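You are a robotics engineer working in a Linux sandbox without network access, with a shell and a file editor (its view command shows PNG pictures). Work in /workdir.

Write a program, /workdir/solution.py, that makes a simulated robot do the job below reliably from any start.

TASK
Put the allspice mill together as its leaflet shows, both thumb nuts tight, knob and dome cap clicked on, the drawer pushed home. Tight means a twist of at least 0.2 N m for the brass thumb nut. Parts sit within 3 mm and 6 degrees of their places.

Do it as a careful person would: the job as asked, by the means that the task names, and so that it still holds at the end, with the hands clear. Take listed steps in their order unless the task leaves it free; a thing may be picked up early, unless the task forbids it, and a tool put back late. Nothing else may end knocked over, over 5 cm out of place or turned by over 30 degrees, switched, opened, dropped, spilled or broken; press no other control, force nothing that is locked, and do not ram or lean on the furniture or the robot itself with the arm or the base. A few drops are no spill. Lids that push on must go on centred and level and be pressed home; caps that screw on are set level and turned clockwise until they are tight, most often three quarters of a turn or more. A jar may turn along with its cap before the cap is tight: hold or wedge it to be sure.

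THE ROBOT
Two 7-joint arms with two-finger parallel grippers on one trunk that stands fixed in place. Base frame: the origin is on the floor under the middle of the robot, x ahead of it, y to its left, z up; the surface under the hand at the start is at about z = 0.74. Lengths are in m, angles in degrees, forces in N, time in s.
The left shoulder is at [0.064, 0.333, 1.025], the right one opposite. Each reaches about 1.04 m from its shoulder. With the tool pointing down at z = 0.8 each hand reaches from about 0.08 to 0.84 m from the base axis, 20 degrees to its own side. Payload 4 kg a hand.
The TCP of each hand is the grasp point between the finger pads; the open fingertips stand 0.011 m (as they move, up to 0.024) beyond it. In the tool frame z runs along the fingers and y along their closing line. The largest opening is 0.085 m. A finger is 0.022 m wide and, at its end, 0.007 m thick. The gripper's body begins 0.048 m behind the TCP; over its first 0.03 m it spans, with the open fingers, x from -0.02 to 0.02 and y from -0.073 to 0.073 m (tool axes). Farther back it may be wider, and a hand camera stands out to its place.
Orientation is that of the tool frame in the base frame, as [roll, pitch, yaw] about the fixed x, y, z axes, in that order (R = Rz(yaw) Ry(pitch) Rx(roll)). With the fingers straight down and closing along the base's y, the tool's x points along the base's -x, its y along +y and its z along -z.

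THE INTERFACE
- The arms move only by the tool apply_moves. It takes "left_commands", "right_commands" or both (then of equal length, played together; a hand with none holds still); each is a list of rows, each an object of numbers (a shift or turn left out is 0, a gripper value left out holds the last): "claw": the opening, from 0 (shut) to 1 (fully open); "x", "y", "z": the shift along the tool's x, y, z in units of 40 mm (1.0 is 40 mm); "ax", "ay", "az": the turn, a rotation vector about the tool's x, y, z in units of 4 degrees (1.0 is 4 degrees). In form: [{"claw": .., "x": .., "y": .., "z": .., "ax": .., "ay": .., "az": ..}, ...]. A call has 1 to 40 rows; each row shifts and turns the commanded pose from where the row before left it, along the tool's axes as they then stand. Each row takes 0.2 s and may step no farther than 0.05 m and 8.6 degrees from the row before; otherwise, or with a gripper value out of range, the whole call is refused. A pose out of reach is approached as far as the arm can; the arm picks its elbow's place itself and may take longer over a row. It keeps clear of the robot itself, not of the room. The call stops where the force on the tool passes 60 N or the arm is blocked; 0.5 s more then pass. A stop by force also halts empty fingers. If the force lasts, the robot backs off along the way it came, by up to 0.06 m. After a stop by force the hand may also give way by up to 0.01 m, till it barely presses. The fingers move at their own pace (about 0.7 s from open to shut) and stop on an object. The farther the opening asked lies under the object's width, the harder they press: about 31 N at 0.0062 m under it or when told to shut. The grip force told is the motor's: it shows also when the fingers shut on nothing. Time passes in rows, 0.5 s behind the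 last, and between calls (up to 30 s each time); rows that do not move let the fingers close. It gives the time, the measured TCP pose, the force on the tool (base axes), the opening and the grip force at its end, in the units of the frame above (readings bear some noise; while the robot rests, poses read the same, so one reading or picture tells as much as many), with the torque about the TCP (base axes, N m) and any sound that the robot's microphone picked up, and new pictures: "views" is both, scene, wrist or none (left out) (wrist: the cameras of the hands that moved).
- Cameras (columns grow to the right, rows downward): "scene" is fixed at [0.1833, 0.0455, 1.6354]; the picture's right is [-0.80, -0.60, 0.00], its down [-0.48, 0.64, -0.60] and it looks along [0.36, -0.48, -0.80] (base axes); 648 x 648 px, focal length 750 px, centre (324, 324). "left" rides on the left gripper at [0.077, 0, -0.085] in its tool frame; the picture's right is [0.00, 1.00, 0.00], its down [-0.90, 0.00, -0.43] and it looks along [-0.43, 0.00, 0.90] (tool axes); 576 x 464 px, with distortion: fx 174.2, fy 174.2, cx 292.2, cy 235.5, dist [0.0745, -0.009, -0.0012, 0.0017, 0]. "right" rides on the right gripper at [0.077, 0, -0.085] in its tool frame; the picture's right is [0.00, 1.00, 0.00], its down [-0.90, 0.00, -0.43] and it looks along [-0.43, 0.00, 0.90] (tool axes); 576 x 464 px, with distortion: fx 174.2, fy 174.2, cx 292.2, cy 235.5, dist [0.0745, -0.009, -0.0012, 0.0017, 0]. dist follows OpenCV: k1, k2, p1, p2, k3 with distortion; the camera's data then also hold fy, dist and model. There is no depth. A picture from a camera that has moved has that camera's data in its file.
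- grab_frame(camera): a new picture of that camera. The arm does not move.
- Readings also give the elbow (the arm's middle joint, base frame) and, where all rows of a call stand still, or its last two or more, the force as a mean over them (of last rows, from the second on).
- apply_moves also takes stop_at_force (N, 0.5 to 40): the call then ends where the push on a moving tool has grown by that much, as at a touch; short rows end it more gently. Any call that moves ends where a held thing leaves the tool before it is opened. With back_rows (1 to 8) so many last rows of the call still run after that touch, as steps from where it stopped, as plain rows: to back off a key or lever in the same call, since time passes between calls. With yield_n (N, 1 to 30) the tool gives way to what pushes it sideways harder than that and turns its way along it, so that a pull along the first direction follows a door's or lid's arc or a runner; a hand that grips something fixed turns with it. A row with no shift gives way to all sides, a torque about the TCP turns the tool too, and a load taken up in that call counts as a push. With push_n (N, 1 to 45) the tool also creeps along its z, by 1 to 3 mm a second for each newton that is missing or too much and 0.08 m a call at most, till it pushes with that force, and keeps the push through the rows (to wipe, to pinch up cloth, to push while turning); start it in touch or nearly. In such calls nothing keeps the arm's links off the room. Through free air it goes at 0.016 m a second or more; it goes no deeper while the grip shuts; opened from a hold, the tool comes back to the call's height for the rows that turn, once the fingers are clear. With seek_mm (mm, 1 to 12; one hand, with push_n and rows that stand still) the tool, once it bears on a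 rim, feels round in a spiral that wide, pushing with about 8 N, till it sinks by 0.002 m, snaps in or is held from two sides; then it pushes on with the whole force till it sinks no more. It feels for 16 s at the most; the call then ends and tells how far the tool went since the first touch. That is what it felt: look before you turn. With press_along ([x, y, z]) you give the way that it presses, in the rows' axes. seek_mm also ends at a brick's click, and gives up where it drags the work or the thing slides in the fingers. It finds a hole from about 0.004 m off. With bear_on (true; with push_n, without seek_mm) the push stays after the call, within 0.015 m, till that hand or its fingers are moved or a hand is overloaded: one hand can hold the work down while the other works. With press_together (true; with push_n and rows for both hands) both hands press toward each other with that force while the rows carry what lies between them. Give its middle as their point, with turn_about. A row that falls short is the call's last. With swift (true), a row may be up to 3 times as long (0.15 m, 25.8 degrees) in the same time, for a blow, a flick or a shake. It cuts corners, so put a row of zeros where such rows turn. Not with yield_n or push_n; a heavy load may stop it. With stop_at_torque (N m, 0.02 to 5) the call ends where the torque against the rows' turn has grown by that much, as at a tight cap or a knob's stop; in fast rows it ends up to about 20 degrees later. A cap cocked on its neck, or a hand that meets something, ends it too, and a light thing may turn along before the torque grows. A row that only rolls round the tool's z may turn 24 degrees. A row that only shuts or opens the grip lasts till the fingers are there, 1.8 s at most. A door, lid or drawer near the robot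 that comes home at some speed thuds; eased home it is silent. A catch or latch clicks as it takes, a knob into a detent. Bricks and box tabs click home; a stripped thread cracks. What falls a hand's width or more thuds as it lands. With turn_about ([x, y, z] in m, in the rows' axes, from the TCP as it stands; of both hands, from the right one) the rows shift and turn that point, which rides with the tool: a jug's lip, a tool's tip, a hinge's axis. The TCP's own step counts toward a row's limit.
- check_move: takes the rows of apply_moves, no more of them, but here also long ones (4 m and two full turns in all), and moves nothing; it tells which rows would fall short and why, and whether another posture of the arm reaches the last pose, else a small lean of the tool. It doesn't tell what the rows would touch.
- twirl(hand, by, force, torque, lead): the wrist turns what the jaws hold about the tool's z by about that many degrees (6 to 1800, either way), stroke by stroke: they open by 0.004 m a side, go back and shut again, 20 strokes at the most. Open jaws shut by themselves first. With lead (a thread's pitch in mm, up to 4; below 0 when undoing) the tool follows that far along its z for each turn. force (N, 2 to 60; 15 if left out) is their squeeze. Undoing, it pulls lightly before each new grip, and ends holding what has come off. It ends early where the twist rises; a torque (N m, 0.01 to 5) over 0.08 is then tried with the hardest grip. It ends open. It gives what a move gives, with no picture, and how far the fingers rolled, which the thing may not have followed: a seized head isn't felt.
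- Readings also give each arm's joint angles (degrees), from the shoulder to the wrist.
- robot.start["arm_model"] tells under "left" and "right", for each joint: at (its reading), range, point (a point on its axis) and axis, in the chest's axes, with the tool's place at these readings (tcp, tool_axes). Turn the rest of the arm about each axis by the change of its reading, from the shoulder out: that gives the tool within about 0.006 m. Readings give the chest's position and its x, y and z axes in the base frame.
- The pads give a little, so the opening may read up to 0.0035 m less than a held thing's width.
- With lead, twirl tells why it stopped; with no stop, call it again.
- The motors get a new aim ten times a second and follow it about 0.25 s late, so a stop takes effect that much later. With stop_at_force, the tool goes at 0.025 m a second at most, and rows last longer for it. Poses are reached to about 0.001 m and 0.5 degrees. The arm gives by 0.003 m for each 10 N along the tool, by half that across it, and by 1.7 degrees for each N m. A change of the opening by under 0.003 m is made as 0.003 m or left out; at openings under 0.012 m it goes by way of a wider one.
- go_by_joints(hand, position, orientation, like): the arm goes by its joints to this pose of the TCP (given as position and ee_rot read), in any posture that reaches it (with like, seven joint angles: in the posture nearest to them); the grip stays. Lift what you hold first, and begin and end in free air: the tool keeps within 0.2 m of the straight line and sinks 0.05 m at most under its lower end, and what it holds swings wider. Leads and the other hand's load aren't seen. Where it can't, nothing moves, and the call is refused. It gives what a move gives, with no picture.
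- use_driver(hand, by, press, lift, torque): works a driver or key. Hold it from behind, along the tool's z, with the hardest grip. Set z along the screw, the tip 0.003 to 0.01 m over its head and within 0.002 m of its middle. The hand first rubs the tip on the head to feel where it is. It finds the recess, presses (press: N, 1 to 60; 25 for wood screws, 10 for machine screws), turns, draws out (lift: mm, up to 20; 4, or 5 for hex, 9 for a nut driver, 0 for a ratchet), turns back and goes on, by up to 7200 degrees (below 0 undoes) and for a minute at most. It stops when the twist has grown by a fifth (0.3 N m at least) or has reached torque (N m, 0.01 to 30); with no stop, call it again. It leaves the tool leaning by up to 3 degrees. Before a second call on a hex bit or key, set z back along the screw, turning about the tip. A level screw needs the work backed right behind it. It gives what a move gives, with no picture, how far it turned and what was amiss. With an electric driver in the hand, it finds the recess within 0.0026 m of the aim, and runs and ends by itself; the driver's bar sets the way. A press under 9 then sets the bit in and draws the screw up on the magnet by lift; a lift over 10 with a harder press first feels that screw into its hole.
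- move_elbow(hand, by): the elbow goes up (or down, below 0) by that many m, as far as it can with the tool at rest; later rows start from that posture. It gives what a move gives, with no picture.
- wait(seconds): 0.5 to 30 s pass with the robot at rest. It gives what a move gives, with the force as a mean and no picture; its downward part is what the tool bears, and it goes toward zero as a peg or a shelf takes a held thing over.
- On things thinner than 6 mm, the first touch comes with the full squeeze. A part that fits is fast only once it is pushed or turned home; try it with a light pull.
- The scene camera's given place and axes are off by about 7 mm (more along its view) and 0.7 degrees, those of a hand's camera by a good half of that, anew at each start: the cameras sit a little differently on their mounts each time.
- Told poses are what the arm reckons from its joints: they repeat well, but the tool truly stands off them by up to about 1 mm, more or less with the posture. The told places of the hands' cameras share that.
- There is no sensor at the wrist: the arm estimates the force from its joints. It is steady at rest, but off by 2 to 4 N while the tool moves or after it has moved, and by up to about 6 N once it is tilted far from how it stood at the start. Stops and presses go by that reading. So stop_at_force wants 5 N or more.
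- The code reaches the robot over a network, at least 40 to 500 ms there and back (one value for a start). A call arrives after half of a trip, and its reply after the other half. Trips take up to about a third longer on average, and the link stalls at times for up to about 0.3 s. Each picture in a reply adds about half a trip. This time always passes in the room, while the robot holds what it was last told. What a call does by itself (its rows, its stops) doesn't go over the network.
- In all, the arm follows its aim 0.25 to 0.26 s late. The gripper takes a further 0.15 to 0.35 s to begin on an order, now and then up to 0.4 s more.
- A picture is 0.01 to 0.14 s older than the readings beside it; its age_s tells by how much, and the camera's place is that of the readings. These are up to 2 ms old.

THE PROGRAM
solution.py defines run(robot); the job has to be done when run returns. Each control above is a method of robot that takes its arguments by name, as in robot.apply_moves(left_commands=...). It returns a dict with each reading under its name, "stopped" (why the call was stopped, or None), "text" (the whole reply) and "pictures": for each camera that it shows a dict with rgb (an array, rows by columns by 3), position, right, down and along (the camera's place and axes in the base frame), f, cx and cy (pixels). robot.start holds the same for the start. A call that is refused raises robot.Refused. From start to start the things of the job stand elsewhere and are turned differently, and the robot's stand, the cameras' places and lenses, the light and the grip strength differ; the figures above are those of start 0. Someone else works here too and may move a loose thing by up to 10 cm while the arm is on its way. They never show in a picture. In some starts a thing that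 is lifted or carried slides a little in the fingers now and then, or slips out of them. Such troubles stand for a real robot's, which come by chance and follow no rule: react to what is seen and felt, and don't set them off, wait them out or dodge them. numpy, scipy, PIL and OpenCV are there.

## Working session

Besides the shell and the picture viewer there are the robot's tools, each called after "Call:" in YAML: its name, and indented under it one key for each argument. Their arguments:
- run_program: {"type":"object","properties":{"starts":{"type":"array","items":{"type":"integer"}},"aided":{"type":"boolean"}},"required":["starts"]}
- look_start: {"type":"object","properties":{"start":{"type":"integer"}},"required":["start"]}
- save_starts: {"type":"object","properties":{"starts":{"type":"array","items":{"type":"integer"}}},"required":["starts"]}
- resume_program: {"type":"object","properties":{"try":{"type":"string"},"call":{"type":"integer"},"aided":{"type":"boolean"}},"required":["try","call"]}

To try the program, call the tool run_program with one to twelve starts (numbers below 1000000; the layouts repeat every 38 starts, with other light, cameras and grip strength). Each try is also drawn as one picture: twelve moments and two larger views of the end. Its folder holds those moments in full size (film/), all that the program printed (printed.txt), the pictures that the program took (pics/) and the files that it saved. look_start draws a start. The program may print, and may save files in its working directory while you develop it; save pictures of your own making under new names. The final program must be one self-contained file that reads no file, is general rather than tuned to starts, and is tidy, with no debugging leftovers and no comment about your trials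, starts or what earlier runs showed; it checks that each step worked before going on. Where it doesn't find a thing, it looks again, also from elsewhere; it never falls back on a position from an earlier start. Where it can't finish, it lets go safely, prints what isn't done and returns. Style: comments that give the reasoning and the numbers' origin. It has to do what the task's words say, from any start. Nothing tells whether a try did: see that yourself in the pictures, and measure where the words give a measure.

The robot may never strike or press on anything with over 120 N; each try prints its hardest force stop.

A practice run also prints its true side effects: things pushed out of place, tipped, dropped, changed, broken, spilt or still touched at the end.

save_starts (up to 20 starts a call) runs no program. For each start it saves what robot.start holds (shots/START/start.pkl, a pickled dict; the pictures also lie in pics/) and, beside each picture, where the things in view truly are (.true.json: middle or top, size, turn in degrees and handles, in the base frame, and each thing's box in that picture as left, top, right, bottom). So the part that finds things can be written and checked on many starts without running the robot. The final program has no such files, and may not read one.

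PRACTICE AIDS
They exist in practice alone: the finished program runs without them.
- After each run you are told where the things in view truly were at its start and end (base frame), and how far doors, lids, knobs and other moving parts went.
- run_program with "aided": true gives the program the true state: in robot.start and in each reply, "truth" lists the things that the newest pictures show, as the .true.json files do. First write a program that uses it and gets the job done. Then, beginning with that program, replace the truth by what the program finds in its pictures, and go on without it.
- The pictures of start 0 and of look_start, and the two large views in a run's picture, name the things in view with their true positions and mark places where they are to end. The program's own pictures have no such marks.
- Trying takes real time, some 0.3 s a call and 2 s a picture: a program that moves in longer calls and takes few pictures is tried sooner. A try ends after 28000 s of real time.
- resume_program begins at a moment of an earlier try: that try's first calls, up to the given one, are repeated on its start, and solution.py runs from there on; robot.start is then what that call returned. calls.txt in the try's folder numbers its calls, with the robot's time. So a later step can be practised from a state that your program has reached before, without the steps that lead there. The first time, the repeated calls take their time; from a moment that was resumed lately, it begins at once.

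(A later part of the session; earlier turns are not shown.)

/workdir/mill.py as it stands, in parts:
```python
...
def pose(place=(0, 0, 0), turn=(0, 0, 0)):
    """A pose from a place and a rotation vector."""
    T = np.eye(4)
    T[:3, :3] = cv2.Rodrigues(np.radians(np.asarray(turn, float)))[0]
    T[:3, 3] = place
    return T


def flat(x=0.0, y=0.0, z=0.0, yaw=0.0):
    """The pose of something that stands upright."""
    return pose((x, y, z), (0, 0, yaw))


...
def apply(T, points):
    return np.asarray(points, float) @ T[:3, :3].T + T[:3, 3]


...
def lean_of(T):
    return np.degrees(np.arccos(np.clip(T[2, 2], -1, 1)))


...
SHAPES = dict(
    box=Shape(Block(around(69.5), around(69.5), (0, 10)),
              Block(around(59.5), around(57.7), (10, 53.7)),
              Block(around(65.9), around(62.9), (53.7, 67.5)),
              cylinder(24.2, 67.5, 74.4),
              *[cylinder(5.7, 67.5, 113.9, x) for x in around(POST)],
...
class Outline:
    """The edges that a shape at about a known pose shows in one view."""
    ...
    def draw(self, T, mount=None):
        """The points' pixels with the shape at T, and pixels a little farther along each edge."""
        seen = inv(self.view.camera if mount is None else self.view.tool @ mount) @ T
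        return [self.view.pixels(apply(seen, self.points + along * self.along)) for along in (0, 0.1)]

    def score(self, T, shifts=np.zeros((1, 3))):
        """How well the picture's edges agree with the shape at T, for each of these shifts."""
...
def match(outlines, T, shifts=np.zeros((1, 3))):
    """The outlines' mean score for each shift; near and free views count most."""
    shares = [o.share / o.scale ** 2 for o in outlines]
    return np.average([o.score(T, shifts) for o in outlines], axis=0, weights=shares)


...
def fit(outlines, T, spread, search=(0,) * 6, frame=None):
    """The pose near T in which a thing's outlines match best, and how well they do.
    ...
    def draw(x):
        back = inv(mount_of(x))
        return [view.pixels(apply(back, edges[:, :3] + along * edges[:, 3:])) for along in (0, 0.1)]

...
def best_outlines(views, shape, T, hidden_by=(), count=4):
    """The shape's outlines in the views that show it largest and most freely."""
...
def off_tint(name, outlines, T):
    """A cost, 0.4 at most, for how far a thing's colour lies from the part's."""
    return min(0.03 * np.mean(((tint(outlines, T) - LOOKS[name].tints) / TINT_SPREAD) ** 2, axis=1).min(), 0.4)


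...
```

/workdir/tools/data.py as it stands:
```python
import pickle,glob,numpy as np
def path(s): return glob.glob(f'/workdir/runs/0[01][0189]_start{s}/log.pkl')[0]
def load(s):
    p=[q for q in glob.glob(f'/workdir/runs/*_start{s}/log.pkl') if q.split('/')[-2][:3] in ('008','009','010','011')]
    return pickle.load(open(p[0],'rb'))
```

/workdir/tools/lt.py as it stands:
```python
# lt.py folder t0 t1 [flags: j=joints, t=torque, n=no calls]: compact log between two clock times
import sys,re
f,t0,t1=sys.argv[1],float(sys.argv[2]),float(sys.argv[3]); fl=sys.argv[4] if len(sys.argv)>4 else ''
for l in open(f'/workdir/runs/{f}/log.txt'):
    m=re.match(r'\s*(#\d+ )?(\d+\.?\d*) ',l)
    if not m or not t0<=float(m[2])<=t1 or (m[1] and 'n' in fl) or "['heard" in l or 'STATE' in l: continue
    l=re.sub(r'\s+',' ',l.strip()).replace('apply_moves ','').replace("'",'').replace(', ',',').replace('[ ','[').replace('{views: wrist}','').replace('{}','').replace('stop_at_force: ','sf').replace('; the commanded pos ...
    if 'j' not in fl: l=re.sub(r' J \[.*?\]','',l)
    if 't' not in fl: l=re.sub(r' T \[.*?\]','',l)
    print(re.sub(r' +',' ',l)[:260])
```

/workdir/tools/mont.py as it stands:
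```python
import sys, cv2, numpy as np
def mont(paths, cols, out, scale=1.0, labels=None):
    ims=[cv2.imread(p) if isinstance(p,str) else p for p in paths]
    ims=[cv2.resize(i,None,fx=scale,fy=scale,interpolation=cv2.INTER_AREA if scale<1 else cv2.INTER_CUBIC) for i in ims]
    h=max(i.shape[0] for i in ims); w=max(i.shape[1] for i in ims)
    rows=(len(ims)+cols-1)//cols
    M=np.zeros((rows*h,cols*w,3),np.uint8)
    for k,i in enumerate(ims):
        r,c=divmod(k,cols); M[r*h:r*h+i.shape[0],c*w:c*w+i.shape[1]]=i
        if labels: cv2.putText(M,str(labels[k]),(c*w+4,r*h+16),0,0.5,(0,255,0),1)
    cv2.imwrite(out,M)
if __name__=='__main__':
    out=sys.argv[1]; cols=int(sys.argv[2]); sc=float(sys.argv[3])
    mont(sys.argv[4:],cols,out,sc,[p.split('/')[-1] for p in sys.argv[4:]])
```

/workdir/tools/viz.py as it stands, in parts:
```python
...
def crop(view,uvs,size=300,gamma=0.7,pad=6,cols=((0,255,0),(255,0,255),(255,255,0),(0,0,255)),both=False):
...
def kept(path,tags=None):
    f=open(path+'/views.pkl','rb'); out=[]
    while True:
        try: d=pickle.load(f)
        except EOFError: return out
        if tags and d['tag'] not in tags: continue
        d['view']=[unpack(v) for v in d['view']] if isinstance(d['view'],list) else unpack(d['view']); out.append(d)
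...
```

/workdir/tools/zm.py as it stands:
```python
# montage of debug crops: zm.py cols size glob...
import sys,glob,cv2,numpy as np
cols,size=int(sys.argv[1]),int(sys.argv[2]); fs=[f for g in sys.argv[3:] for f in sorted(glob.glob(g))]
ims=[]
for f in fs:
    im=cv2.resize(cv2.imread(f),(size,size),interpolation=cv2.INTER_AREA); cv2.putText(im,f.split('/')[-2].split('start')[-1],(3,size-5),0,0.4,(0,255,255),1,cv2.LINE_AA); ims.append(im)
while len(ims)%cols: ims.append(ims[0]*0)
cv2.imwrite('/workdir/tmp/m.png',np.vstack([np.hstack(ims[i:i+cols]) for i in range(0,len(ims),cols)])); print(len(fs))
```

```bash
cd /workdir && python3 tools/lt.py 024_start5 200 252 j | sed -E 's/ F \[[^]]*\]//' | cut -c1-330 | head -24; python3 tools/lt.py 024_start5 300 319 j | sed -E 's/ F \[[^]]*\]//' | cut -c1-300; python3 tools/zm.py 4 300 'runs/024_start7/z*exam_spindle*'
```

```text
#57 200.1 n=18 claw=85 -> [482.7 -577.3 838.8] [179.8,0.1,67.3] w 0.0853 0.1 J [-19 38 18 95 -14 49 110]
200 locate crank 3 [475. -596.] [740.] merit 0.53 mid [475.1 -596.2 749.1] lean 90 axis -122 yaw -32 cpu 8.6
200 examine crank True rest 3 truth [475. -596. 749.] foot 738 yaw -32.0 tilt 90
200 plan crank cost 1.6 pick [456. -581. 767.] [148. 35.] put [470. -579. 762.] [118. -55.] cpu 0.3
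#58 213.4 n=19 claw=27 -> [456.4 -581.1 821. ] [-179.8,35.2,-32.0] w 0.0267 0.1 J [-16 66 42 58 -29 102 21]
#59 216.3 n=11 {sf6} -> [456.5 -580.8 781.8] [-179.9,34.8,-32.6] w 0.0267 0.0 J [-16 69 41 59 -30 98 20]
#60 217.9 n=5 {sf6} -> [456.7 -581.1 766.6] [179.8,35.0,-32.4] w 0.0267 0.1 J [-16 71 41 58 -30 97 20]
#61 219.1 n=1 claw=4 -> [456.7 -581.1 766.6] [179.8,35.1,-32.4] w 0.014 41.1 J [-16 71 41 58 -30 97 20]
#62 223.8 n=17 -> [469.8 -579. 786.7] [-179.9,-55.0,-62.4] w 0.014 41.2 J [-4 53 1 135 -53 -59 -9]
#63 226.2 n=8 {sf6} -> [470. -579.5 763. ] [-179.9,-55.0,-62.5] w 0.014 40.8 J [-4 58 1 134 -51 -61 -12] stopped in row 8: the force on the tool changed by as much as was asked; the commanded pose now lies on the rows line,as far along as the t
#64 227.7 n=3 {sf6} -> [469.8 -579.3 763. ] [180.0,-55.0,-62.5] w 0.014 41.7 J [-4 58 1 134 -51 -61 -12] stopped in row 3: the force on the tool changed by as much as was asked; the commanded pose now lies on the rows line,as far along as the 
#65 228.9 n=1 claw=27 -> [469.8 -579.4 763. ] [180.0,-55.0,-62.4] w 0.0265 0.1 J [-4 58 1 134 -51 -61 -12]
#66 229.9 n=2 -> [469. -579.7 817.7] [180.0,-54.9,-62.4] w 0.0265 0.0 J [-3 47 3 136 -55 -55 -5]
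#67 234.3 n=17 claw=85 -> [462. -610.8 876.4] [-179.8,-0.1,-132.3] w 0.0848 0.1 J [-50 37 -25 92 -162 -55 67]
#68 238.6 n=18 claw=85 -> [491.8 -606.5 876.1] [-179.8,0.3,-32.4] w 0.0848 0.0 J [-62 49 -54 86 -139 -67 148]
#69 241.8 n=18 claw=85 -> [487. -590. 886.6] [179.8,0.1,21.4] w 0.0848 0.0 J [-63 88 -117 88 -91 -117 175] right hand out of reach,approached as far as the arm can: row 10 (row 10: joint 6,7 at its end (1 is at the shoulder); short by 0.0 m an
242 TROUBLE the arm stopped on its way (out of reach)
242 plan crank cost 1.3 pick [461. -603. 764.] [-153. -55.] put [465. -603. 765.] [146. 35.] cpu 0.3
#70 243.9 n=13 claw=33 -> [484. -591. 887.6] [-179.8,-3.5,21.5] w 0.0333 0.0 J [-64 90 -121 91 -90 -117 175] right hand out of reach,approached as far as the arm can: row 3 (row 3: joint 6,7 at its end (1 is at the shoulder); short by 0.001 m 
244 TROUBLE the arm stopped on its way (out of reach)
244 plan crank cost 1.3 pick [461. -603. 764.] [-153. -55.] put [465. -603. 765.] [146. 35.] cpu 0.2
#71 245.4 n=12 claw=33 -> [480.1 -592.7 888.5] [-179.9,-7.2,21.6] w 0.0333 0.2 J [-66 92 -125 94 -89 -118 175] right hand out of reach,approached as far as the arm can: row 3 (row 3: joint 6,7 at its end (1 is at the shoulder); short by 0.0 m 
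245 TROUBLE the arm stopped on its way (out of reach)
245 plan crank cost 1.3 pick [461. -603. 764.] [-153. -55.] put [465. -603. 765.] [146. 35.] cpu 0.3
#99 301.5 n=7 claw=85 -> [684.9 -131.8 989.5] [179.9,-0.3,-71.7] w 0.0853 0.0 J [6 65 -77 28 -113 -106 74]
#100 303.6 n=7 claw=85 -> [651.3 -47.8 990.9] [179.9,0.3,-64.1] w 0.0853 0.1 J [13 65 -77 28 -114 -106 74]
304 locate nut 16 [710. -520.] [740.] merit 0.61 mid [712.8 -516.7 746.3] lean 0 axis 0 yaw 0 cpu 0.7
304 locate nut 16 [496. -602.] [740.] merit 0.09 mid [505.8 -596.6 752.8] lean 92 axis -99 yaw -99 cpu 0.6
#101 311.5 n=17 claw=85 -> [703.8 -535.6 837.1] [-179.6,-0.1,-115.9] w 0.0853 0.1 J [-34 76 -74 42 -111 -90 58]
#102 315.8 n=18 claw=85 -> [732.2 -522. 835.7] [-179.8,0.3,-15.5] w 0.0853 0.1 J [-27 79 -79 28 -106 -95 164]
#103 317.7 n=18 claw=85 -> [728.9 -517.9 835.5] [-179.8,0.1,-0.7] w 0.0853 0.0 J [-28 83 -99 31 -86 -100 176] right hand out of reach,approached as far as the arm can: row 5 (row 5: joint 7 at its end (1 is at the shoulder); short by 0.002 m an
318 TROUBLE the arm stopped on its way (out of reach)
318 searched nut False truth [713. -517. 747.] foot 740 yaw 174.0 tilt 0
#104 318.6 n=17 claw=85 -> [727.9 -518. 849.3] [179.8,-0.2,-0.8] w 0.0853 0.2 J [-28 82 -99 32 -87 -101 175] right hand out of reach,approached as far as the arm can: row 1 (row 1: joint 7 at its end (1 is at the shoulder); short by 0.02 m and
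319 TROUBLE the arm stopped on its way (out of reach)
319 searched nut False truth [713. -517. 747.] foot 740 yaw 174.0 tilt 0
12
```

View /workdir/tmp/m.png

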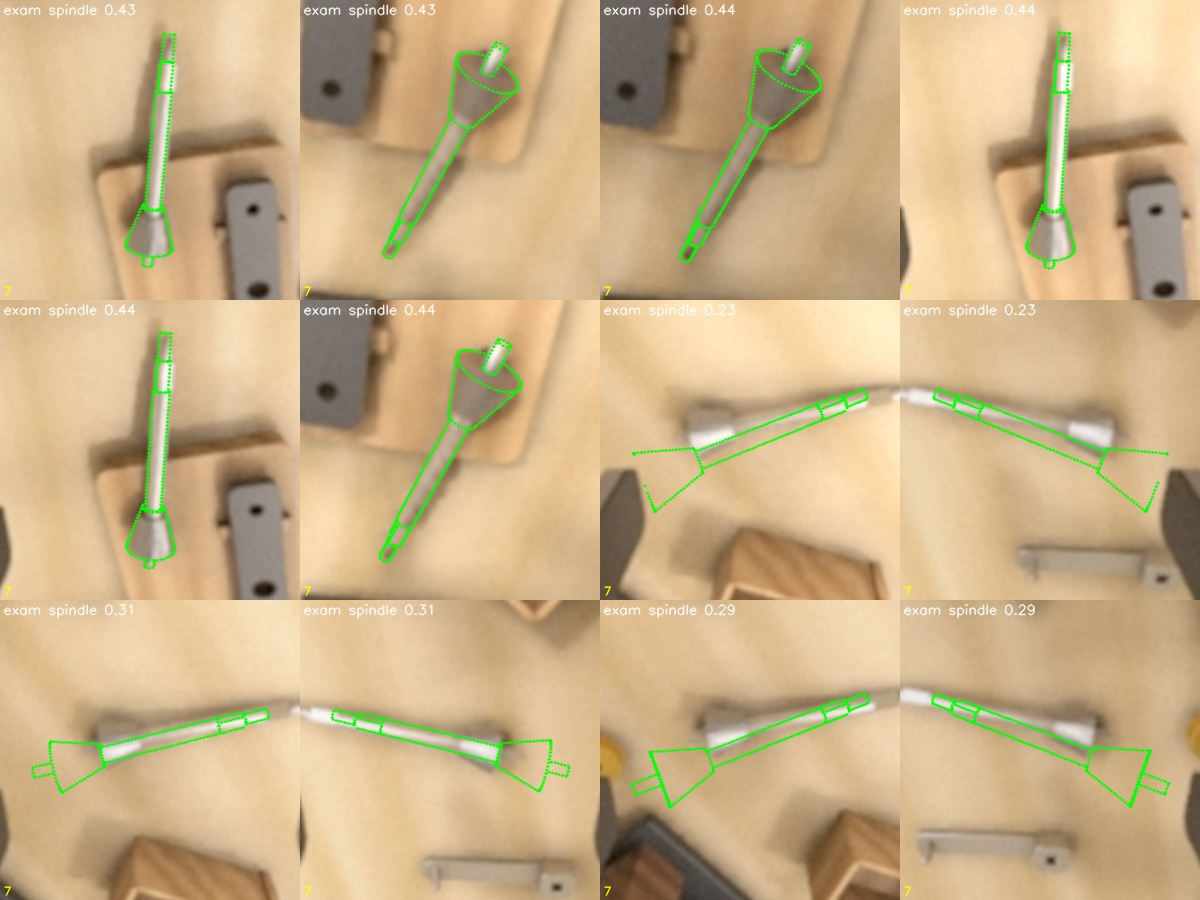

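```bash
cd /workdir && python3 tools/lt.py 024_start7 176 255 | grep -E '^#' | grep -v 'claw=85' | cut -c1-170; cat src/d_fit.py src/b_parts.py
```

```text
#56 182.9 n=8 claw=21 -> [625.9 -294.4 827.2] [180.0,-10.3,81.6] F [0.17,1.14,-0.09] w 0.0213 0.1
#57 185.9 n=11 {sf6} -> [626. -294.3 786.6] [-179.9,-9.8,81.1] F [-1.0,1.6,-0.2] w 0.0213 0.0
#58 187.8 n=5 {sf6} -> [626. -294. 777.8] [180.0,-10.1,81.5] F [-0.6,0.9,0.4] w 0.0213 0.2 stopped in row 5: the force on the tool changed by as much as was asked; the co
#59 189.4 n=3 {sf6} -> [626.2 -294. 777.8] [180.0,-10.1,81.5] F [-0.7,0.9,-0.1] w 0.0213 0.4 stopped in row 3: the force on the tool changed by as much as was asked; the 
#60 190.3 n=1 claw=21 -> [626.3 -293.9 777.9] [179.9,-10.1,81.5] F [-0.39,1.0,-0.62] w 0.0213 0.0
#61 191.5 n=2 -> [625.8 -294.3 832.4] [179.9,-10.1,81.5] F [-0.2,0.4,-0.3] w 0.0213 0.1
#65 209.5 n=2 claw=21 -> [625.3 -295.7 828.6] [-179.7,15.0,-98.4] F [0.5,0.1,-1.7] w 0.0216 0.1
#66 212.5 n=11 {sf6} -> [625.1 -295.7 788. ] [179.6,14.7,-98.6] F [-0.6,1.1,2.1] w 0.0216 0.1
#67 214.6 n=5 {sf6} -> [626.1 -295.7 776.6] [-179.8,15.0,-98.4] F [-0.9,0.6,1.9] w 0.0216 0.1 stopped in row 5: the force on the tool changed by as much as was asked; the
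#68 216.2 n=2 {sf6} -> [626.2 -295.6 776.6] [-179.8,15.0,-98.4] F [-0.6,0.8,1.9] w 0.0216 0.1 stopped in row 2: the force on the tool changed by as much as was asked; the
#69 217.2 n=1 claw=21 -> [626.4 -295.6 776.7] [-179.7,15.0,-98.4] F [-0.29,0.9,1.47] w 0.0216 0.0
#70 218.3 n=2 -> [625.9 -295.9 831.6] [-179.7,15.0,-98.4] F [0.1,2.3,-1.6] w 0.0213 0.1
#74 237.5 n=9 claw=21 -> [626.1 -288.2 828.4] [-179.8,25.3,81.7] F [0.68,-0.35,1.35] w 0.0213 0.0
#75 240.4 n=11 {sf6} -> [626.5 -288.8 787.5] [-179.9,25.0,81.4] F [0.5,-1.9,0.7] w 0.0213 0.0
#76 242.2 n=5 {sf6} -> [626.2 -288.1 773. ] [-179.9,25.0,81.3] F [1.7,-1.8,1.3] w 0.0213 0.0
#77 243.5 n=1 claw=0 -> [626.2 -288.1 773.3] [-180.0,24.9,81.3] F [1.72,-1.92,1.35] w 0.0081 43.4
#78 248.7 n=22 -> [430.2 -497.4 790.9] [-180.0,24.8,-23.5] F [0.2,-0.1,-1.4] w 0.0081 43.9
#79 251.3 n=8 {sf6} -> [430.9 -497.6 766.4] [180.0,25.1,-23.8] F [-0.2,0.3,0.5] w 0.0081 43.8 stopped in row 8: the force on the tool changed by as much as was asked; the
#80 252.7 n=2 {sf6} -> [430.9 -497.6 766.4] [180.0,25.1,-23.8] F [-0.3,0.2,0.3] w 0.0081 43.2 stopped in row 2: the force on the tool changed by as much as was asked; the
#81 254.1 n=1 claw=21 -> [430.9 -497.6 766.3] [180.0,25.1,-23.8] F [-0.23,0.38,-0.01] w 0.0207 0.0


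def refine(sights, x, spread, reaches=(2, 1.5, 1.5, 1.25)):
    """Shift the numbers x until the drawn edges lie on the pictures' edges.

    `sights` are (picture, weight, draw) with draw(x) giving pixels and a second set of pixels a little farther
    along each edge. `spread` tells how far each number is likely to lie from zero."""
    x = np.array(x, float)
    for reach in reaches:
        rows, misses, weights = [], [], []
        for rgb, weight, draw in sights:
            uv, farther = draw(x)
            normals = (farther - uv)[:, ::-1] * (1, -1) / np.maximum(norm(farther - uv), 1e-9)[:, None]
            miss, clear = nearest_edges(rgb, uv, normals, reach)
            rows.append(np.array([np.sum((draw(x + d)[0] - uv) * normals, axis=1) / 0.01
                                  for d in np.eye(len(x)) * 0.01]).T)
            misses.append(miss)
            weights.append(weight * clear)
        J, miss, weight = np.vstack(rows), np.concatenate(misses), np.concatenate(weights)
        prior, step = (0.5 / np.asarray(spread, float)) ** 2, np.zeros(len(x))
        for tolerance in (1.0, 0.5, 0.35, 0.35):  # pixels; edges that miss by more count less and less
            w = weight / (1 + ((miss - J @ step) / tolerance) ** 2)
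            step = np.linalg.solve(J.T @ (J * w[:, None]) + np.diag(prior), J.T @ (w * miss) - prior * x)
        x += step
    return x


def agreement(field, uv, normals):
    """Mean match (-1 to 1) of the edge field with edges at these pixels; uv may hold many tries in its rows."""
    doubled = np.stack([normals[..., 0] ** 2 - normals[..., 1] ** 2, 2 * normals[..., 0] * normals[..., 1]], -1)
    return np.mean(np.sum(sample(field, uv) * doubled, axis=-1), axis=-1)


def grid(*spans):
    """All combinations of values from (half range, step) pairs."""
    return np.array(list(itertools.product(*[np.arange(-(n := int(half / step)), n + 1) * step for half, step in spans])))


def match(outlines, T, shifts=np.zeros((1, 3))):
    """The outlines' mean score for each shift; near and free views count most."""
    shares = [o.share / o.scale ** 2 for o in outlines]
    return np.average([o.score(T, shifts) for o in outlines], axis=0, weights=shares)


def displaced(T, frame, x):
    """T, shifted along and turned about the axes of a frame."""
    return frame @ pose(x[:3], x[3:]) @ inv(frame) @ T


def scan(outlines, T, frame, search, step):
    """Try out shifts and turns of T as far as the six numbers of `search` say. Gives the best match and its numbers."""
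    turn_step = np.degrees(1.5 * step / norm(apply(inv(frame) @ T, outlines[0].points)).max())
    shifts, best = grid(*[(half, step) for half in search[:3]]), (-1.0, None)
    for turn in grid(*[(half, turn_step) for half in search[3:]]):
        scores = match(outlines, displaced(T, frame, np.r_[0, 0, 0, turn]), shifts @ frame[:3, :3].T)
        if scores.max() > best[0]:
            best = scores.max(), np.r_[shifts[scores.argmax()], turn]
    return best


def fit(outlines, T, spread, search=(0,) * 6, frame=None):
    """The pose near T in which a thing's outlines match best, and how well they do.

    `spread` tells how far the thing is likely to be shifted along and turned about the axes of `frame` (its own,
    if none is given); 0 holds it fast. `search` tells how far each of the six is tried out first."""
    outlines = [o for o in outlines if len(o.points) >= 8]
    if not outlines:
        return T, 0.0
    frame, spread = T if frame is None else frame, np.array(spread, float)
    start = scan(outlines, T, frame, search, min(o.scale for o in outlines))[1]
    free = np.eye(6)[:, spread > 0]
    sights = [(o.view.rgb, 1.0, lambda x, o=o: o.draw(displaced(T, frame, free @ x))) for o in outlines]
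    found = displaced(T, frame, free @ refine(sights, start @ free, spread @ free))
    return found, float(match(outlines, found)[0])


def fit_upright(outlines, T, reach, turn=0.0):
    """`fit` for a thing that stands at a known height, within `reach` of T and turned by up to `turn`."""
    return fit(outlines, T, (reach + 1, reach + 1, 0, 0, 0, 2 * turn), (reach, reach, 0, 0, 0, turn))


def finger_edges():
    """Edges of the open pads and of the palm's notch, in the tool frame: the camera's own calibration target."""
    edges = []
    for s in (-1, 1):
        y = s * 42.55
        edges += [line((-10.57, y, -24), (-10.57, y, 6), 1.2), line((-7, y, 10.88), (7, y, 10.88), 1.0),
                  line((8.72, y + s, 10.88), (8.72, y + 6 * s, 10.88), 0.6),
                  line((11, y + 1.54 * s, -24), (11, y + 1.54 * s, 6), 1.5),
                  line((11, y + 2 * s, -26.28), (11, y + 7 * s, -26.28), 0.6),
                  line((9.84, 9 * s, -48.16), (9.84, 14.5 * s, -48.16), 0.4),
                  line((9.84, 1.5 * s, -49.89), (9.84, 6.5 * s, -48.55), 0.5)]
    return np.vstack(edges)


def mount_of(x):
    return TOLD_MOUNT @ pose(x[:3], x[3:6])


MOUNT_SPREAD = (3, 3, 6, 0.3, 0.3, 0.3)  # mm and degrees, from the stated tolerance of the camera's mount


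def finger_sight(views):
    """The open fingers as a sight for `refine`, and the camera's offset that they give by themselves."""
    view, edges = views[0], finger_edges()
    # The fingers stand still while the room passes behind them, so the brighter values make a clean background.
    rgb = np.sort([v.rgb for v in views], axis=0)[3 * len(views) // 4]

    def draw(x):
        back = inv(mount_of(x))
        return [view.pixels(apply(back, edges[:, :3] + along * edges[:, 3:])) for along in (0, 0.1)]

    field, x = edge_field(rgb), np.zeros(6)
    for blur, spans in ((2.0, [(10, 1), (10, 1), (22, 1.5)]), (0.7, [(2, 0.4), (2, 0.4), (3, 0.5)])):
        uv, farther = draw(x)
        normals = (farther - uv)[:, ::-1] * (1, -1) / norm(farther - uv)[:, None]
        points, shifts = apply(inv(mount_of(x)), edges[::2, :3]), grid(*spans)
        soft = cv2.GaussianBlur(field, None, blur)
        scores = np.concatenate([agreement(soft, view.pixels(points - part[:, None]), normals[::2])
                                 for part in np.array_split(shifts, 20)])
        x[:3] += shifts[scores.argmax()]
    sight = rgb, 3.0, draw
    return sight, refine([sight], x, MOUNT_SPREAD)


def calibrate(views, box_views, B):
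    """The camera's mount and the box's pose, from the open fingers and from the box as seen from several sides."""
    fingers, x = finger_sight(views)
    x = np.r_[x, np.zeros(4)]

    def box_at(x):
        return B @ flat(*x[6:])

    sights = [(view.rgb, 0.3, lambda x, o=Outline(view, SHAPES['box'], B): o.draw(box_at(x), mount_of(x)))
              for view in box_views]
    x = refine([fingers, *sights], x, (*MOUNT_SPREAD, 5, 5, 1.5, 3), (3, 2, 1.5, 1.5, 1.25))
    return mount_of(x), box_at(x)


# ---------------------------------------------------------------------------
# The mill's parts, as measured in the hand camera's pictures. z = 0 is a part's foot.
# ---------------------------------------------------------------------------

def around(half):
    return -half, half


POST = 52  # the two posts stand this far from the middle, along the box's x; the drawer side is its -y
PIN = 72  # from the crank's square hole to the pin for the knob, along the crank's x

SHAPES = dict(
    box=Shape(Block(around(69.5), around(69.5), (0, 10)),
              Block(around(59.5), around(57.7), (10, 53.7)),
              Block(around(65.9), around(62.9), (53.7, 67.5)),
              cylinder(24.2, 67.5, 74.4),
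              *[cylinder(5.7, 67.5, 113.9, x) for x in around(POST)],
              *[cylinder(2.8, 113.9, 132.2, x) for x in around(POST)],
              holes=[cylinder(21, 67.5, 76), Block(around(30), around(3.2), (67.5, 76)),
                     *[cylinder(2.8, 56, 67.5, 0, y) for y in (-10.2, 0, 10.2)],
                     Block(around(26.9), (-57.7, 30), (10, 53))]),
    burr=Shape(cylinder(19.7, 0, 20), Block(around(24), around(3), (0, 6.2)), holes=[Lathe((14, 0), (16.6, 20))]),
    spindle=Shape(cylinder(2.5, 0, 11), Lathe((12.4, 11), (5.6, 33)), cylinder(3.9, 33, 92),
                  Block(around(2.9), around(2.9), (92, 106)), cylinder(2.55, 106, 118)),
    hopper=Shape(cylinder(28.1, 0, 46.1), holes=[cylinder(26, 0, 46.1)]),
    bridge=Shape(Block(around(65.9), around(12), (0, 7.7)),
                 holes=[cylinder(6.5, 0, 7.7), *[cylinder(3.5, 0, 7.7, x) for x in around(POST)]]),
    nut=Shape(cylinder(8, 0, 4.5), cylinder(12.9, 4.5, 13.8), holes=[cylinder(3.2, 0, 13.8)]),
    bush=Shape(cylinder(5.8, 0, 7.6), cylinder(9.3, 7.6, 19.4), holes=[cylinder(4.35, 0, 19.4)]),
    ring=Shape(cylinder(16.9, 0.5, 13.6), holes=[cylinder(4.4, 0, 13.6)]),
    crank=Shape(Block(around(9.75), around(9.75), (0, 13.6)), Block((9.75, 73.5), around(7.5), (0, 4.5)),
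                cylinder(7.5, 0, 4.5, 73.5), cylinder(2.45, 4.5, 19, PIN),
                holes=[Block(around(3.25), around(3.25), (0, 13.6))]),
    cap=Shape(Lathe((8.6, 0), (8.7, 12), (6.7, 16.7), (0.5, 17.8))),
    knob=Shape(Lathe((8.4, 0), (11.3, 5.7), (12, 11.7), (12.4, 17.7), (11.9, 22.7), (10.4, 26.2), (0.5, 27.8))),
    drawer=Shape(Block(around(25.8), (-27, 54), (0, 39)), Block(around(28.7), (-33.5, -27), (0, 39.5)),
                 Lathe((4.7, 0), (8.1, 7), (9, 11), (8.9, 15), (5.1, 18), (0.5, 18.8), at=pose((0, -33.5, 22), (90, 0, 0))),
                 holes=[Block(around(23), (-27, 51.2), (3.6, 39))]),
)
ROUND = 'burr', 'spindle', 'hopper', 'nut', 'bush', 'ring', 'cap', 'knob'
# The stand's board, in the frame of the bridge as it is laid out above it. The spindle stands on the bridge's +y side.
STAND = Block(around(78), (-23, 77), (-23, -7))
```

```bash
cd /workdir && cat src/c_camera.py src/e_search.py; cat tmp/s2.py
```

```text
# ---------------------------------------------------------------------------
# The gripper and its camera
# ---------------------------------------------------------------------------

OPEN = 85.0
# Where the camera is told to sit on the tool (columns: the picture's right, down, along).
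TOLD_MOUNT = pose((76.9, 0, -84.2), (0, -25.48, 0)) @ flat(yaw=90)


def fingertip(width):
    """How far the fingertips stand beyond the TCP: the fingers swing on 57 mm links."""
    return np.sqrt(57 ** 2 - (width / 2 - 5.6) ** 2) - 32.5


def gripper_blocks(width):
    """Pads, finger backs, links and body in the tool frame, at this opening."""
    y, z = width / 2, fingertip(width)
    blocks = [Block(around(20), around(max(y + 31, 61)), (-95, -48))]
    for s in (-1, 1):
        blocks += [Block(around(11), (s * y, s * (y + 7)), (z - 38, z)),
                   Block(around(12), (s * (y + 5), s * (y + 14)), (z - 38, z - 11)),
                   Block(around(14), (s * (y + 5), s * (y + 22)), (z - 45, z - 26)),
                   Block(around(20), (s * (y + 1), s * (y + 31)), (-48, z - 38))]
    return blocks


class View:
    """One picture of the hand camera, with the tool's pose and the camera's place on the tool."""

    def __init__(self, picture, width, mount=TOLD_MOUNT):
        told = np.eye(4)
        axes = np.array([picture['right'], picture['down'], picture['along']]).T
        told[:3, :3] = Rotation.from_matrix(axes).as_matrix()
        told[:3, 3] = np.asarray(picture['position']) * 1000
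        self.tool = told @ inv(TOLD_MOUNT)
        self.mount, self.width = mount, width
        self.rgb = np.asarray(picture['rgb'])
        self.focal = np.array([picture['f'], picture.get('fy', picture['f'])])
        self.centre = np.array([picture['cx'], picture['cy']])
        self.dist = np.asarray(picture.get('dist', np.zeros(5)), float)

    @property
    def camera(self):
        return self.tool @ self.mount

    def but(self, **changes):
        view = copy.copy(self)
        vars(view).update(changes)
        return view

    def shrunk(self, by):
        """A smaller picture with softer edges, for rough searches."""
        field = cv2.GaussianBlur(self.field, None, 0.8 * by)[::by, ::by].copy()
        return self.but(rgb=self.rgb[::by, ::by], free=self.free[::by, ::by].copy(), field=field,
                        focal=self.focal / by, centre=self.centre / by)

    def pixels(self, points):
        """Where points that are given in the camera's frame show in the picture."""
        x, y = np.moveaxis(points[..., :2] / np.maximum(points[..., 2:], 1), -1, 0)
        k1, k2, p1, p2, _ = self.dist
        r2 = np.minimum(x * x + y * y, 6)  # 6 lies beyond the picture's corners
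        gain = 1 + k1 * r2 + k2 * r2 * r2
        return np.stack([x * gain + 2 * p1 * x * y + p2 * (r2 + 2 * x * x),
                         y * gain + p1 * (r2 + 2 * y * y) + 2 * p2 * x * y], -1) * self.focal + self.centre

    def project(self, points):
        return self.pixels(apply(inv(self.camera), points))

    def field(self):
        return edge_field(self.rgb)

    def free(self):
        """1 where the picture shows the room, 0 on the gripper and along the border."""
        mask = np.zeros(self.rgb.shape[:2], np.uint8)
        mask[4:-4, 4:-4] = 1
        for block in gripper_blocks(self.width):
            hull = cv2.convexHull(self.pixels(apply(inv(self.mount), block.corners())).astype(np.int32))
            cv2.fillConvexPoly(mask, hull, 0)
        return cv2.erode(mask, np.ones((5, 5), np.uint8))


def sample(image, uv, how=cv2.INTER_LINEAR):
    """The image's values at a table of pixel places."""
    return cv2.remap(image, uv.astype(np.float32), None, how)


# Brightness and two colour differences. Hue counts more than in plain RGB, as steel is about as bright as the wood.
CHANNELS = np.array([[1 / 3, 1 / 3, 1 / 3], [1, 0, -1], [0.5, -1, 0.5]])


def edge_field(rgb):
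    """Per pixel a complex number: its angle is twice the edge normal's, its size goes to 1 at clear edges.

    Contrast is taken as a ratio, so shade and sun count alike; wood grain stays well under the 0.05 a pixel
    at which the size is one half."""
    level = cv2.transform(np.log(rgb.astype(np.float32) + 25), CHANNELS)
    gx, gy = (cv2.Scharr(level, cv2.CV_32F, dx, 1 - dx, scale=1 / 32) for dx in (1, 0))
    xx, yy, xy = (cv2.transform(p, np.ones((1, 3))) for p in (gx * gx, gy * gy, gx * gy))
    return np.dstack([xx - yy, 2 * xy]) / (xx + yy + 0.05 ** 2)[..., None]


# ---------------------------------------------------------------------------
# Fitting shapes to the edges in pictures
# ---------------------------------------------------------------------------

class Outline:
    """The edges that a shape at about a known pose shows in one view."""

    def __init__(self, view, shape, T, hidden_by=(), held=False):
        self.view = view
        eye = view.camera[:3, 3]
        self.scale = (inv(view.camera) @ T)[2, 3] / view.focal[0]  # mm a pixel
        e = shape.edges(apply(inv(T), eye), max(1.5 * self.scale, 0.8))
        points = apply(T, e[:, :3])
        shows = np.ones(len(e), bool)
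        for other, where in hidden_by:
            shows &= ~other.hides(apply(inv(where), points), apply(inv(where), eye))
        free = np.ones(view.rgb.shape[:2], np.uint8) if held else view.free
        if len(e):
            shows &= sample(free, view.project(points)[None], cv2.INTER_NEAREST)[0] > 0
        self.points, self.along = e[shows, :3], e[shows, 3:]
        self.share = shows.mean() if len(e) else 0.0

    def draw(self, T, mount=None):
        """The points' pixels with the shape at T, and pixels a little farther along each edge."""
        seen = inv(self.view.camera if mount is None else self.view.tool @ mount) @ T
        return [self.view.pixels(apply(seen, self.points + along * self.along)) for along in (0, 0.1)]

    def score(self, T, shifts=np.zeros((1, 3))):
        """How well the picture's edges agree with the shape at T, for each of these shifts."""
        uv, farther = self.draw(T)
        normals = (farther - uv)[:, ::-1] * (1, -1) / np.maximum(norm(farther - uv), 1e-9)[:, None]
        some = slice(None, None, 1 + len(uv) // 150)
        points = apply(inv(self.view.camera) @ T, self.points[some])
        return agreement(self.view.field, self.view.pixels(points + (shifts @ self.view.camera[:3, :3])[:, None]), normals[some])


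def nearest_edges(rgb, uv, normals, reach):
    """How far along each normal the best edge lies (pixels), and how clear it is (0 to 1)."""
    steps = np.arange(-reach - 0.75, reach + 0.8, 0.25)
    profile = sample(rgb.astype(np.float32), uv[:, None] + steps[:, None] * normals[:, None], cv2.INTER_CUBIC)
    slope = norm((profile[:, 4:] - profile[:, :-4]) @ CHANNELS.T)
    left, middle, right, steps = slope[:, :-2], slope[:, 1:-1], slope[:, 2:], steps[3:-3]
    peaks = np.where((middle > left) & (middle >= right), middle, 0)
    best = np.argmax(peaks / (1 + (2 * steps / reach) ** 2), axis=1)
    left, middle, right, peak = (a[np.arange(len(uv)), best] for a in (left, middle, right, peaks))
    between = (right - left) / np.maximum(2 * (2 * middle - left - right), 1e-6)
    contrast = peak / (profile[np.arange(len(uv)), best + 3].mean(axis=1) + 25)
    return steps[best] + 0.25 * np.clip(between, -1, 1), contrast ** 2 / (contrast ** 2 + 0.06 ** 2)


# ---------------------------------------------------------------------------
# Finding things on the table
# ---------------------------------------------------------------------------

CELL = 2.0  # mm; about what a pixel covers from the survey's height
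BENCH = (150, 1030), (-950, 110)  # x and y of the table that is searched: what the right arm reaches


class Plan:
    """The pictures laid over each other as a plan of the table, cut at any height.

    Edges that lie at that height fall on each other and stay; all others smear."""

    def __init__(self, views, region=BENCH):
        self.views = views
        self.origin = np.array(region)[:, 0]
        self.size = tuple(int(np.ceil((hi - lo) / CELL / 4)) * 4 for lo, hi in region)
        self.cuts = {}

    def layers(self, z):
        """Each picture as it falls on the plane z, with weights that favour near and steep views."""
        xs, ys = (lo + CELL * (np.arange(0, n, 4) + 1.5) for lo, n in zip(self.origin, self.size))
        points = np.dstack([*np.meshgrid(xs, ys), np.full((len(ys), len(xs)), z)])
        for view in self.views:
            way = view.camera[:3, 3] - points
            weight = (way[..., 2] * 300 / norm(way) ** 2) ** 3 * (way @ view.camera[:3, 2] < -0.3 * norm(way))
            uv, weight = (cv2.resize(a.astype(np.float32), self.size) for a in (view.project(points), weight))
            yield sample(view.rgb, uv), weight * cv2.erode(sample(view.free, uv, cv2.INTER_NEAREST), None)

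    def cut(self, z):
        if z not in self.cuts:
            field, total = 0, 0.01
            for rgb, weight in self.layers(z):
                field, total = field + edge_field(rgb) * weight[..., None], total + weight
            self.cuts[z] = cv2.GaussianBlur(field / total[..., None], None, 0.6)
        return self.cuts[z]

    def candidates(self, shape, foot, levels, period, count):
        """Poses in which the edges that a shape has at these levels match the cuts there."""
        edges = np.vstack([s.edges(np.array([0, 0, 1e4]), 1.0) for s in (*shape.solids, *shape.holes)])
        edges = edges[(shape.on_surface(edges[:, :3])) & (np.abs(edges[:, 5]) < 0.1)]
        layers = [edges[np.abs(edges[:, 2] - level) < 2.5] for level in levels]
        half = int(shape.radius / CELL) + 2
        fields = [cv2.copyMakeBorder(self.cut(foot + level), *[half] * 4, cv2.BORDER_CONSTANT) for level in levels]
        best, yaws = np.full(self.size[::-1], -1, np.float32), np.zeros(self.size[::-1])
        for yaw in np.arange(0, period, 5) if period else [0]:
            score = 0
            for field, layer in zip(fields, layers):
                points, along = apply(flat(yaw=yaw), layer[:, :3]), apply(flat(yaw=yaw), layer[:, 3:])
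                stencil = np.zeros((2 * half + 1, 2 * half + 1, 2), np.float32)
                cells = np.round(points[:, 1::-1] / CELL).astype(int).T + half
                np.add.at(stencil, tuple(cells), np.c_[along[:, 1] ** 2 - along[:, 0] ** 2, -2 * along[:, 0] * along[:, 1]])
                score = score + cv2.matchTemplate(field, stencil / sum(map(len, layers)), cv2.TM_CCORR)
            yaws[score > best] = yaw
            best = np.maximum(best, score)
        found = []
        for _ in range(count):
            _, score, _, (i, j) = cv2.minMaxLoc(best)
            found.append((score, flat(*(self.origin + CELL * np.array([i, j])), foot, yaws[j, i])))
            cv2.circle(best, (i, j), 6, -1, -1)
        return found


def best_outlines(views, shape, T, hidden_by=(), count=4):
    """The shape's outlines in the views that show it largest and most freely."""
    middle = apply(T, (0, 0, shape.height / 2))

    def merit(view):
        way = view.camera[:3, 3] - middle
        u, v = view.project(middle).astype(int)
        inside = way @ view.camera[:3, 2] < -40 and 0 <= v < view.rgb.shape[0] and 0 <= u < view.rgb.shape[1]
        return way[2] / norm(way) ** 2 if inside and view.free[v, u] else 0

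    ranked = sorted(((merit(v), i) for i, v in enumerate(views)), reverse=True)
    outlines = (Outline(views[i], shape, T, hidden_by) for m, i in ranked if m > 0.4 * ranked[0][0])
    return list(itertools.islice((o for o in outlines if o.share > 0.5), count))


def tint(outlines, T):
    """A thing's colour against the table around it: log ratios of brightness, red to green and blue to green."""
    ratios = []
    for outline in outlines:
        view = outline.view
        hull = cv2.convexHull(outline.draw(T)[0].astype(np.float32))
        x, y, w, h = cv2.boundingRect(hull)
        x, y = max(x - 12, 0), max(y - 12, 0)
        window = np.s_[y:y + h + 24, x:x + w + 24]
        rgb, free = view.rgb[window], view.free[window] > 0
        mask = cv2.fillConvexPoly(np.zeros(free.shape, np.uint8), np.round(hull - (x, y)).astype(np.int32), 1)
        inside, outside = cv2.erode(mask, None) > 0, free & (cv2.dilate(mask, None, iterations=3) == 0)
        if inside.any() and outside.any():
            ratios.append(np.log((np.median(rgb[inside], axis=0) + 10) / (np.median(rgb[outside], axis=0) + 10)))
    r, g, b = np.median(ratios, axis=0) if ratios else np.zeros(3)
    return np.array([g, r - g, b - g])


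def contrast(views, shape, T, bright, dark, channel=0):
    """How much brighter a thing is at some of its points than at others, in the views that show them all."""
    points, found = np.array([*bright, *dark], float), []
    for view in views:
        uv = view.project(apply(T, points))[None]
        if sample(view.free, uv, cv2.INTER_NEAREST).all() and not shape.hides(points, apply(inv(T), view.camera[:3, 3])).any():
            level = (np.log(sample(view.rgb, uv)[0] + 25.0) @ CHANNELS.T)[:, channel]
            found.append(level[:len(bright)].mean() - level[len(bright):].mean())
    return float(np.median(found)) if found else None
import sys; sys.path.insert(0,'tools')
from viz import *
import time
ims=[]
for d in kept('runs/023_start56',('examine',))[:4]+kept('runs/023_start1',('examine',)):
    name=d['name']; shape=SHAPES[name]
    place=apply(d['guess'],shape.middle)
    tr=min([np.array(t['centre'])*1000 for t in d['truth'] if NAMES.get(t['name'])==name],key=lambda c:norm(c[:2]-place[:2]))
    out=[]
    for reach,p in ((8,place),(20,place),(8,tr)):
        t=time.process_time(); m,T=locate(d['view'],name,p[:2],[d['table']],reach)
        out.append('%.2f(%.0f) %.1fs'%(m,norm(apply(T,shape.middle)[:2]-tr[:2]),time.process_time()-t))
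    print(name,'%.0f'%norm(place[:2]-tr[:2]),out)
    if len(ims)<12 and m>0 and norm(place[:2]-tr[:2])<60:
        for v in d['view']:
            o=Outline(v,shape,T)
            if len(o.points): ims.append(crop(v,[o.draw(T)[0]],200,pad=20))
while len(ims)%6: ims.append(ims[0]*0)
cv2.imwrite('tmp/m.png',np.vstack([np.hstack(ims[i:i+6]) for i in range(0,len(ims),6)]))
```

```bash
cd /workdir && export OMP_NUM_THREADS=1 OPENBLAS_NUM_THREADS=1 && cat > tmp/s7.py <<'E'
import sys; sys.path.insert(0,'tools')
from viz import *
import time
ims=[]
shape=SHAPES['spindle']
for d in [d for d in kept('runs/024_start7',('examine',)) if d['name']=='spindle'][3:]:
    t=[t for t in d['truth'] if t['name']=='burr spindle'][0]; c=np.array(t['centre'])*1000
    T=flat(*c,157)@pose(turn=(0,95,0))@pose((0,0,-58.8))
    views=d['view']; o=best_outlines(views,shape,T,count=3)
    frame=flat(*c,157)
    T2,m=fit(o,T,(3,3,1,0,2,5),(2,2,1,0,0,3),frame)
    print('true',match(o,T),'fit',m,apply(T2,shape.middle),lean_of(T2),'tint',off_tint('spindle',o,T2),[float(x.score(T2)[0]) for x in o])
    for v in views:
        oo=Outline(v,shape,T2); ims.append(crop(v,[oo.draw(T2)[0]],300,pad=14,both=True))
cv2.imwrite('tmp/m.png',np.vstack([np.hstack(ims[i:i+2]) for i in range(0,4,2)]))
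E
python3 tmp/s7.py
```

```text
true [0.39] fit 0.42533813790740965 [ 436.52 -499.49  746.16] 96.34571686410378 tint 0.003191572483805573 [0.5355143505574758, 0.30791464138490476, 0.3896912753640875]
true [0.37] fit 0.3895172133287714 [ 436.31 -499.6   746.14] 96.03620610790148 tint 0.004085058416481764 [0.3442649013363443, 0.2603726189839036, 0.5335348774489604]
true [0.4] fit 0.4004730928635319 [ 490.21 -521.39  746.18] 96.08204100738268 tint 0.0049734581744476656 [0.34887225473660965, 0.288906345909671, 0.53320366796156]
```

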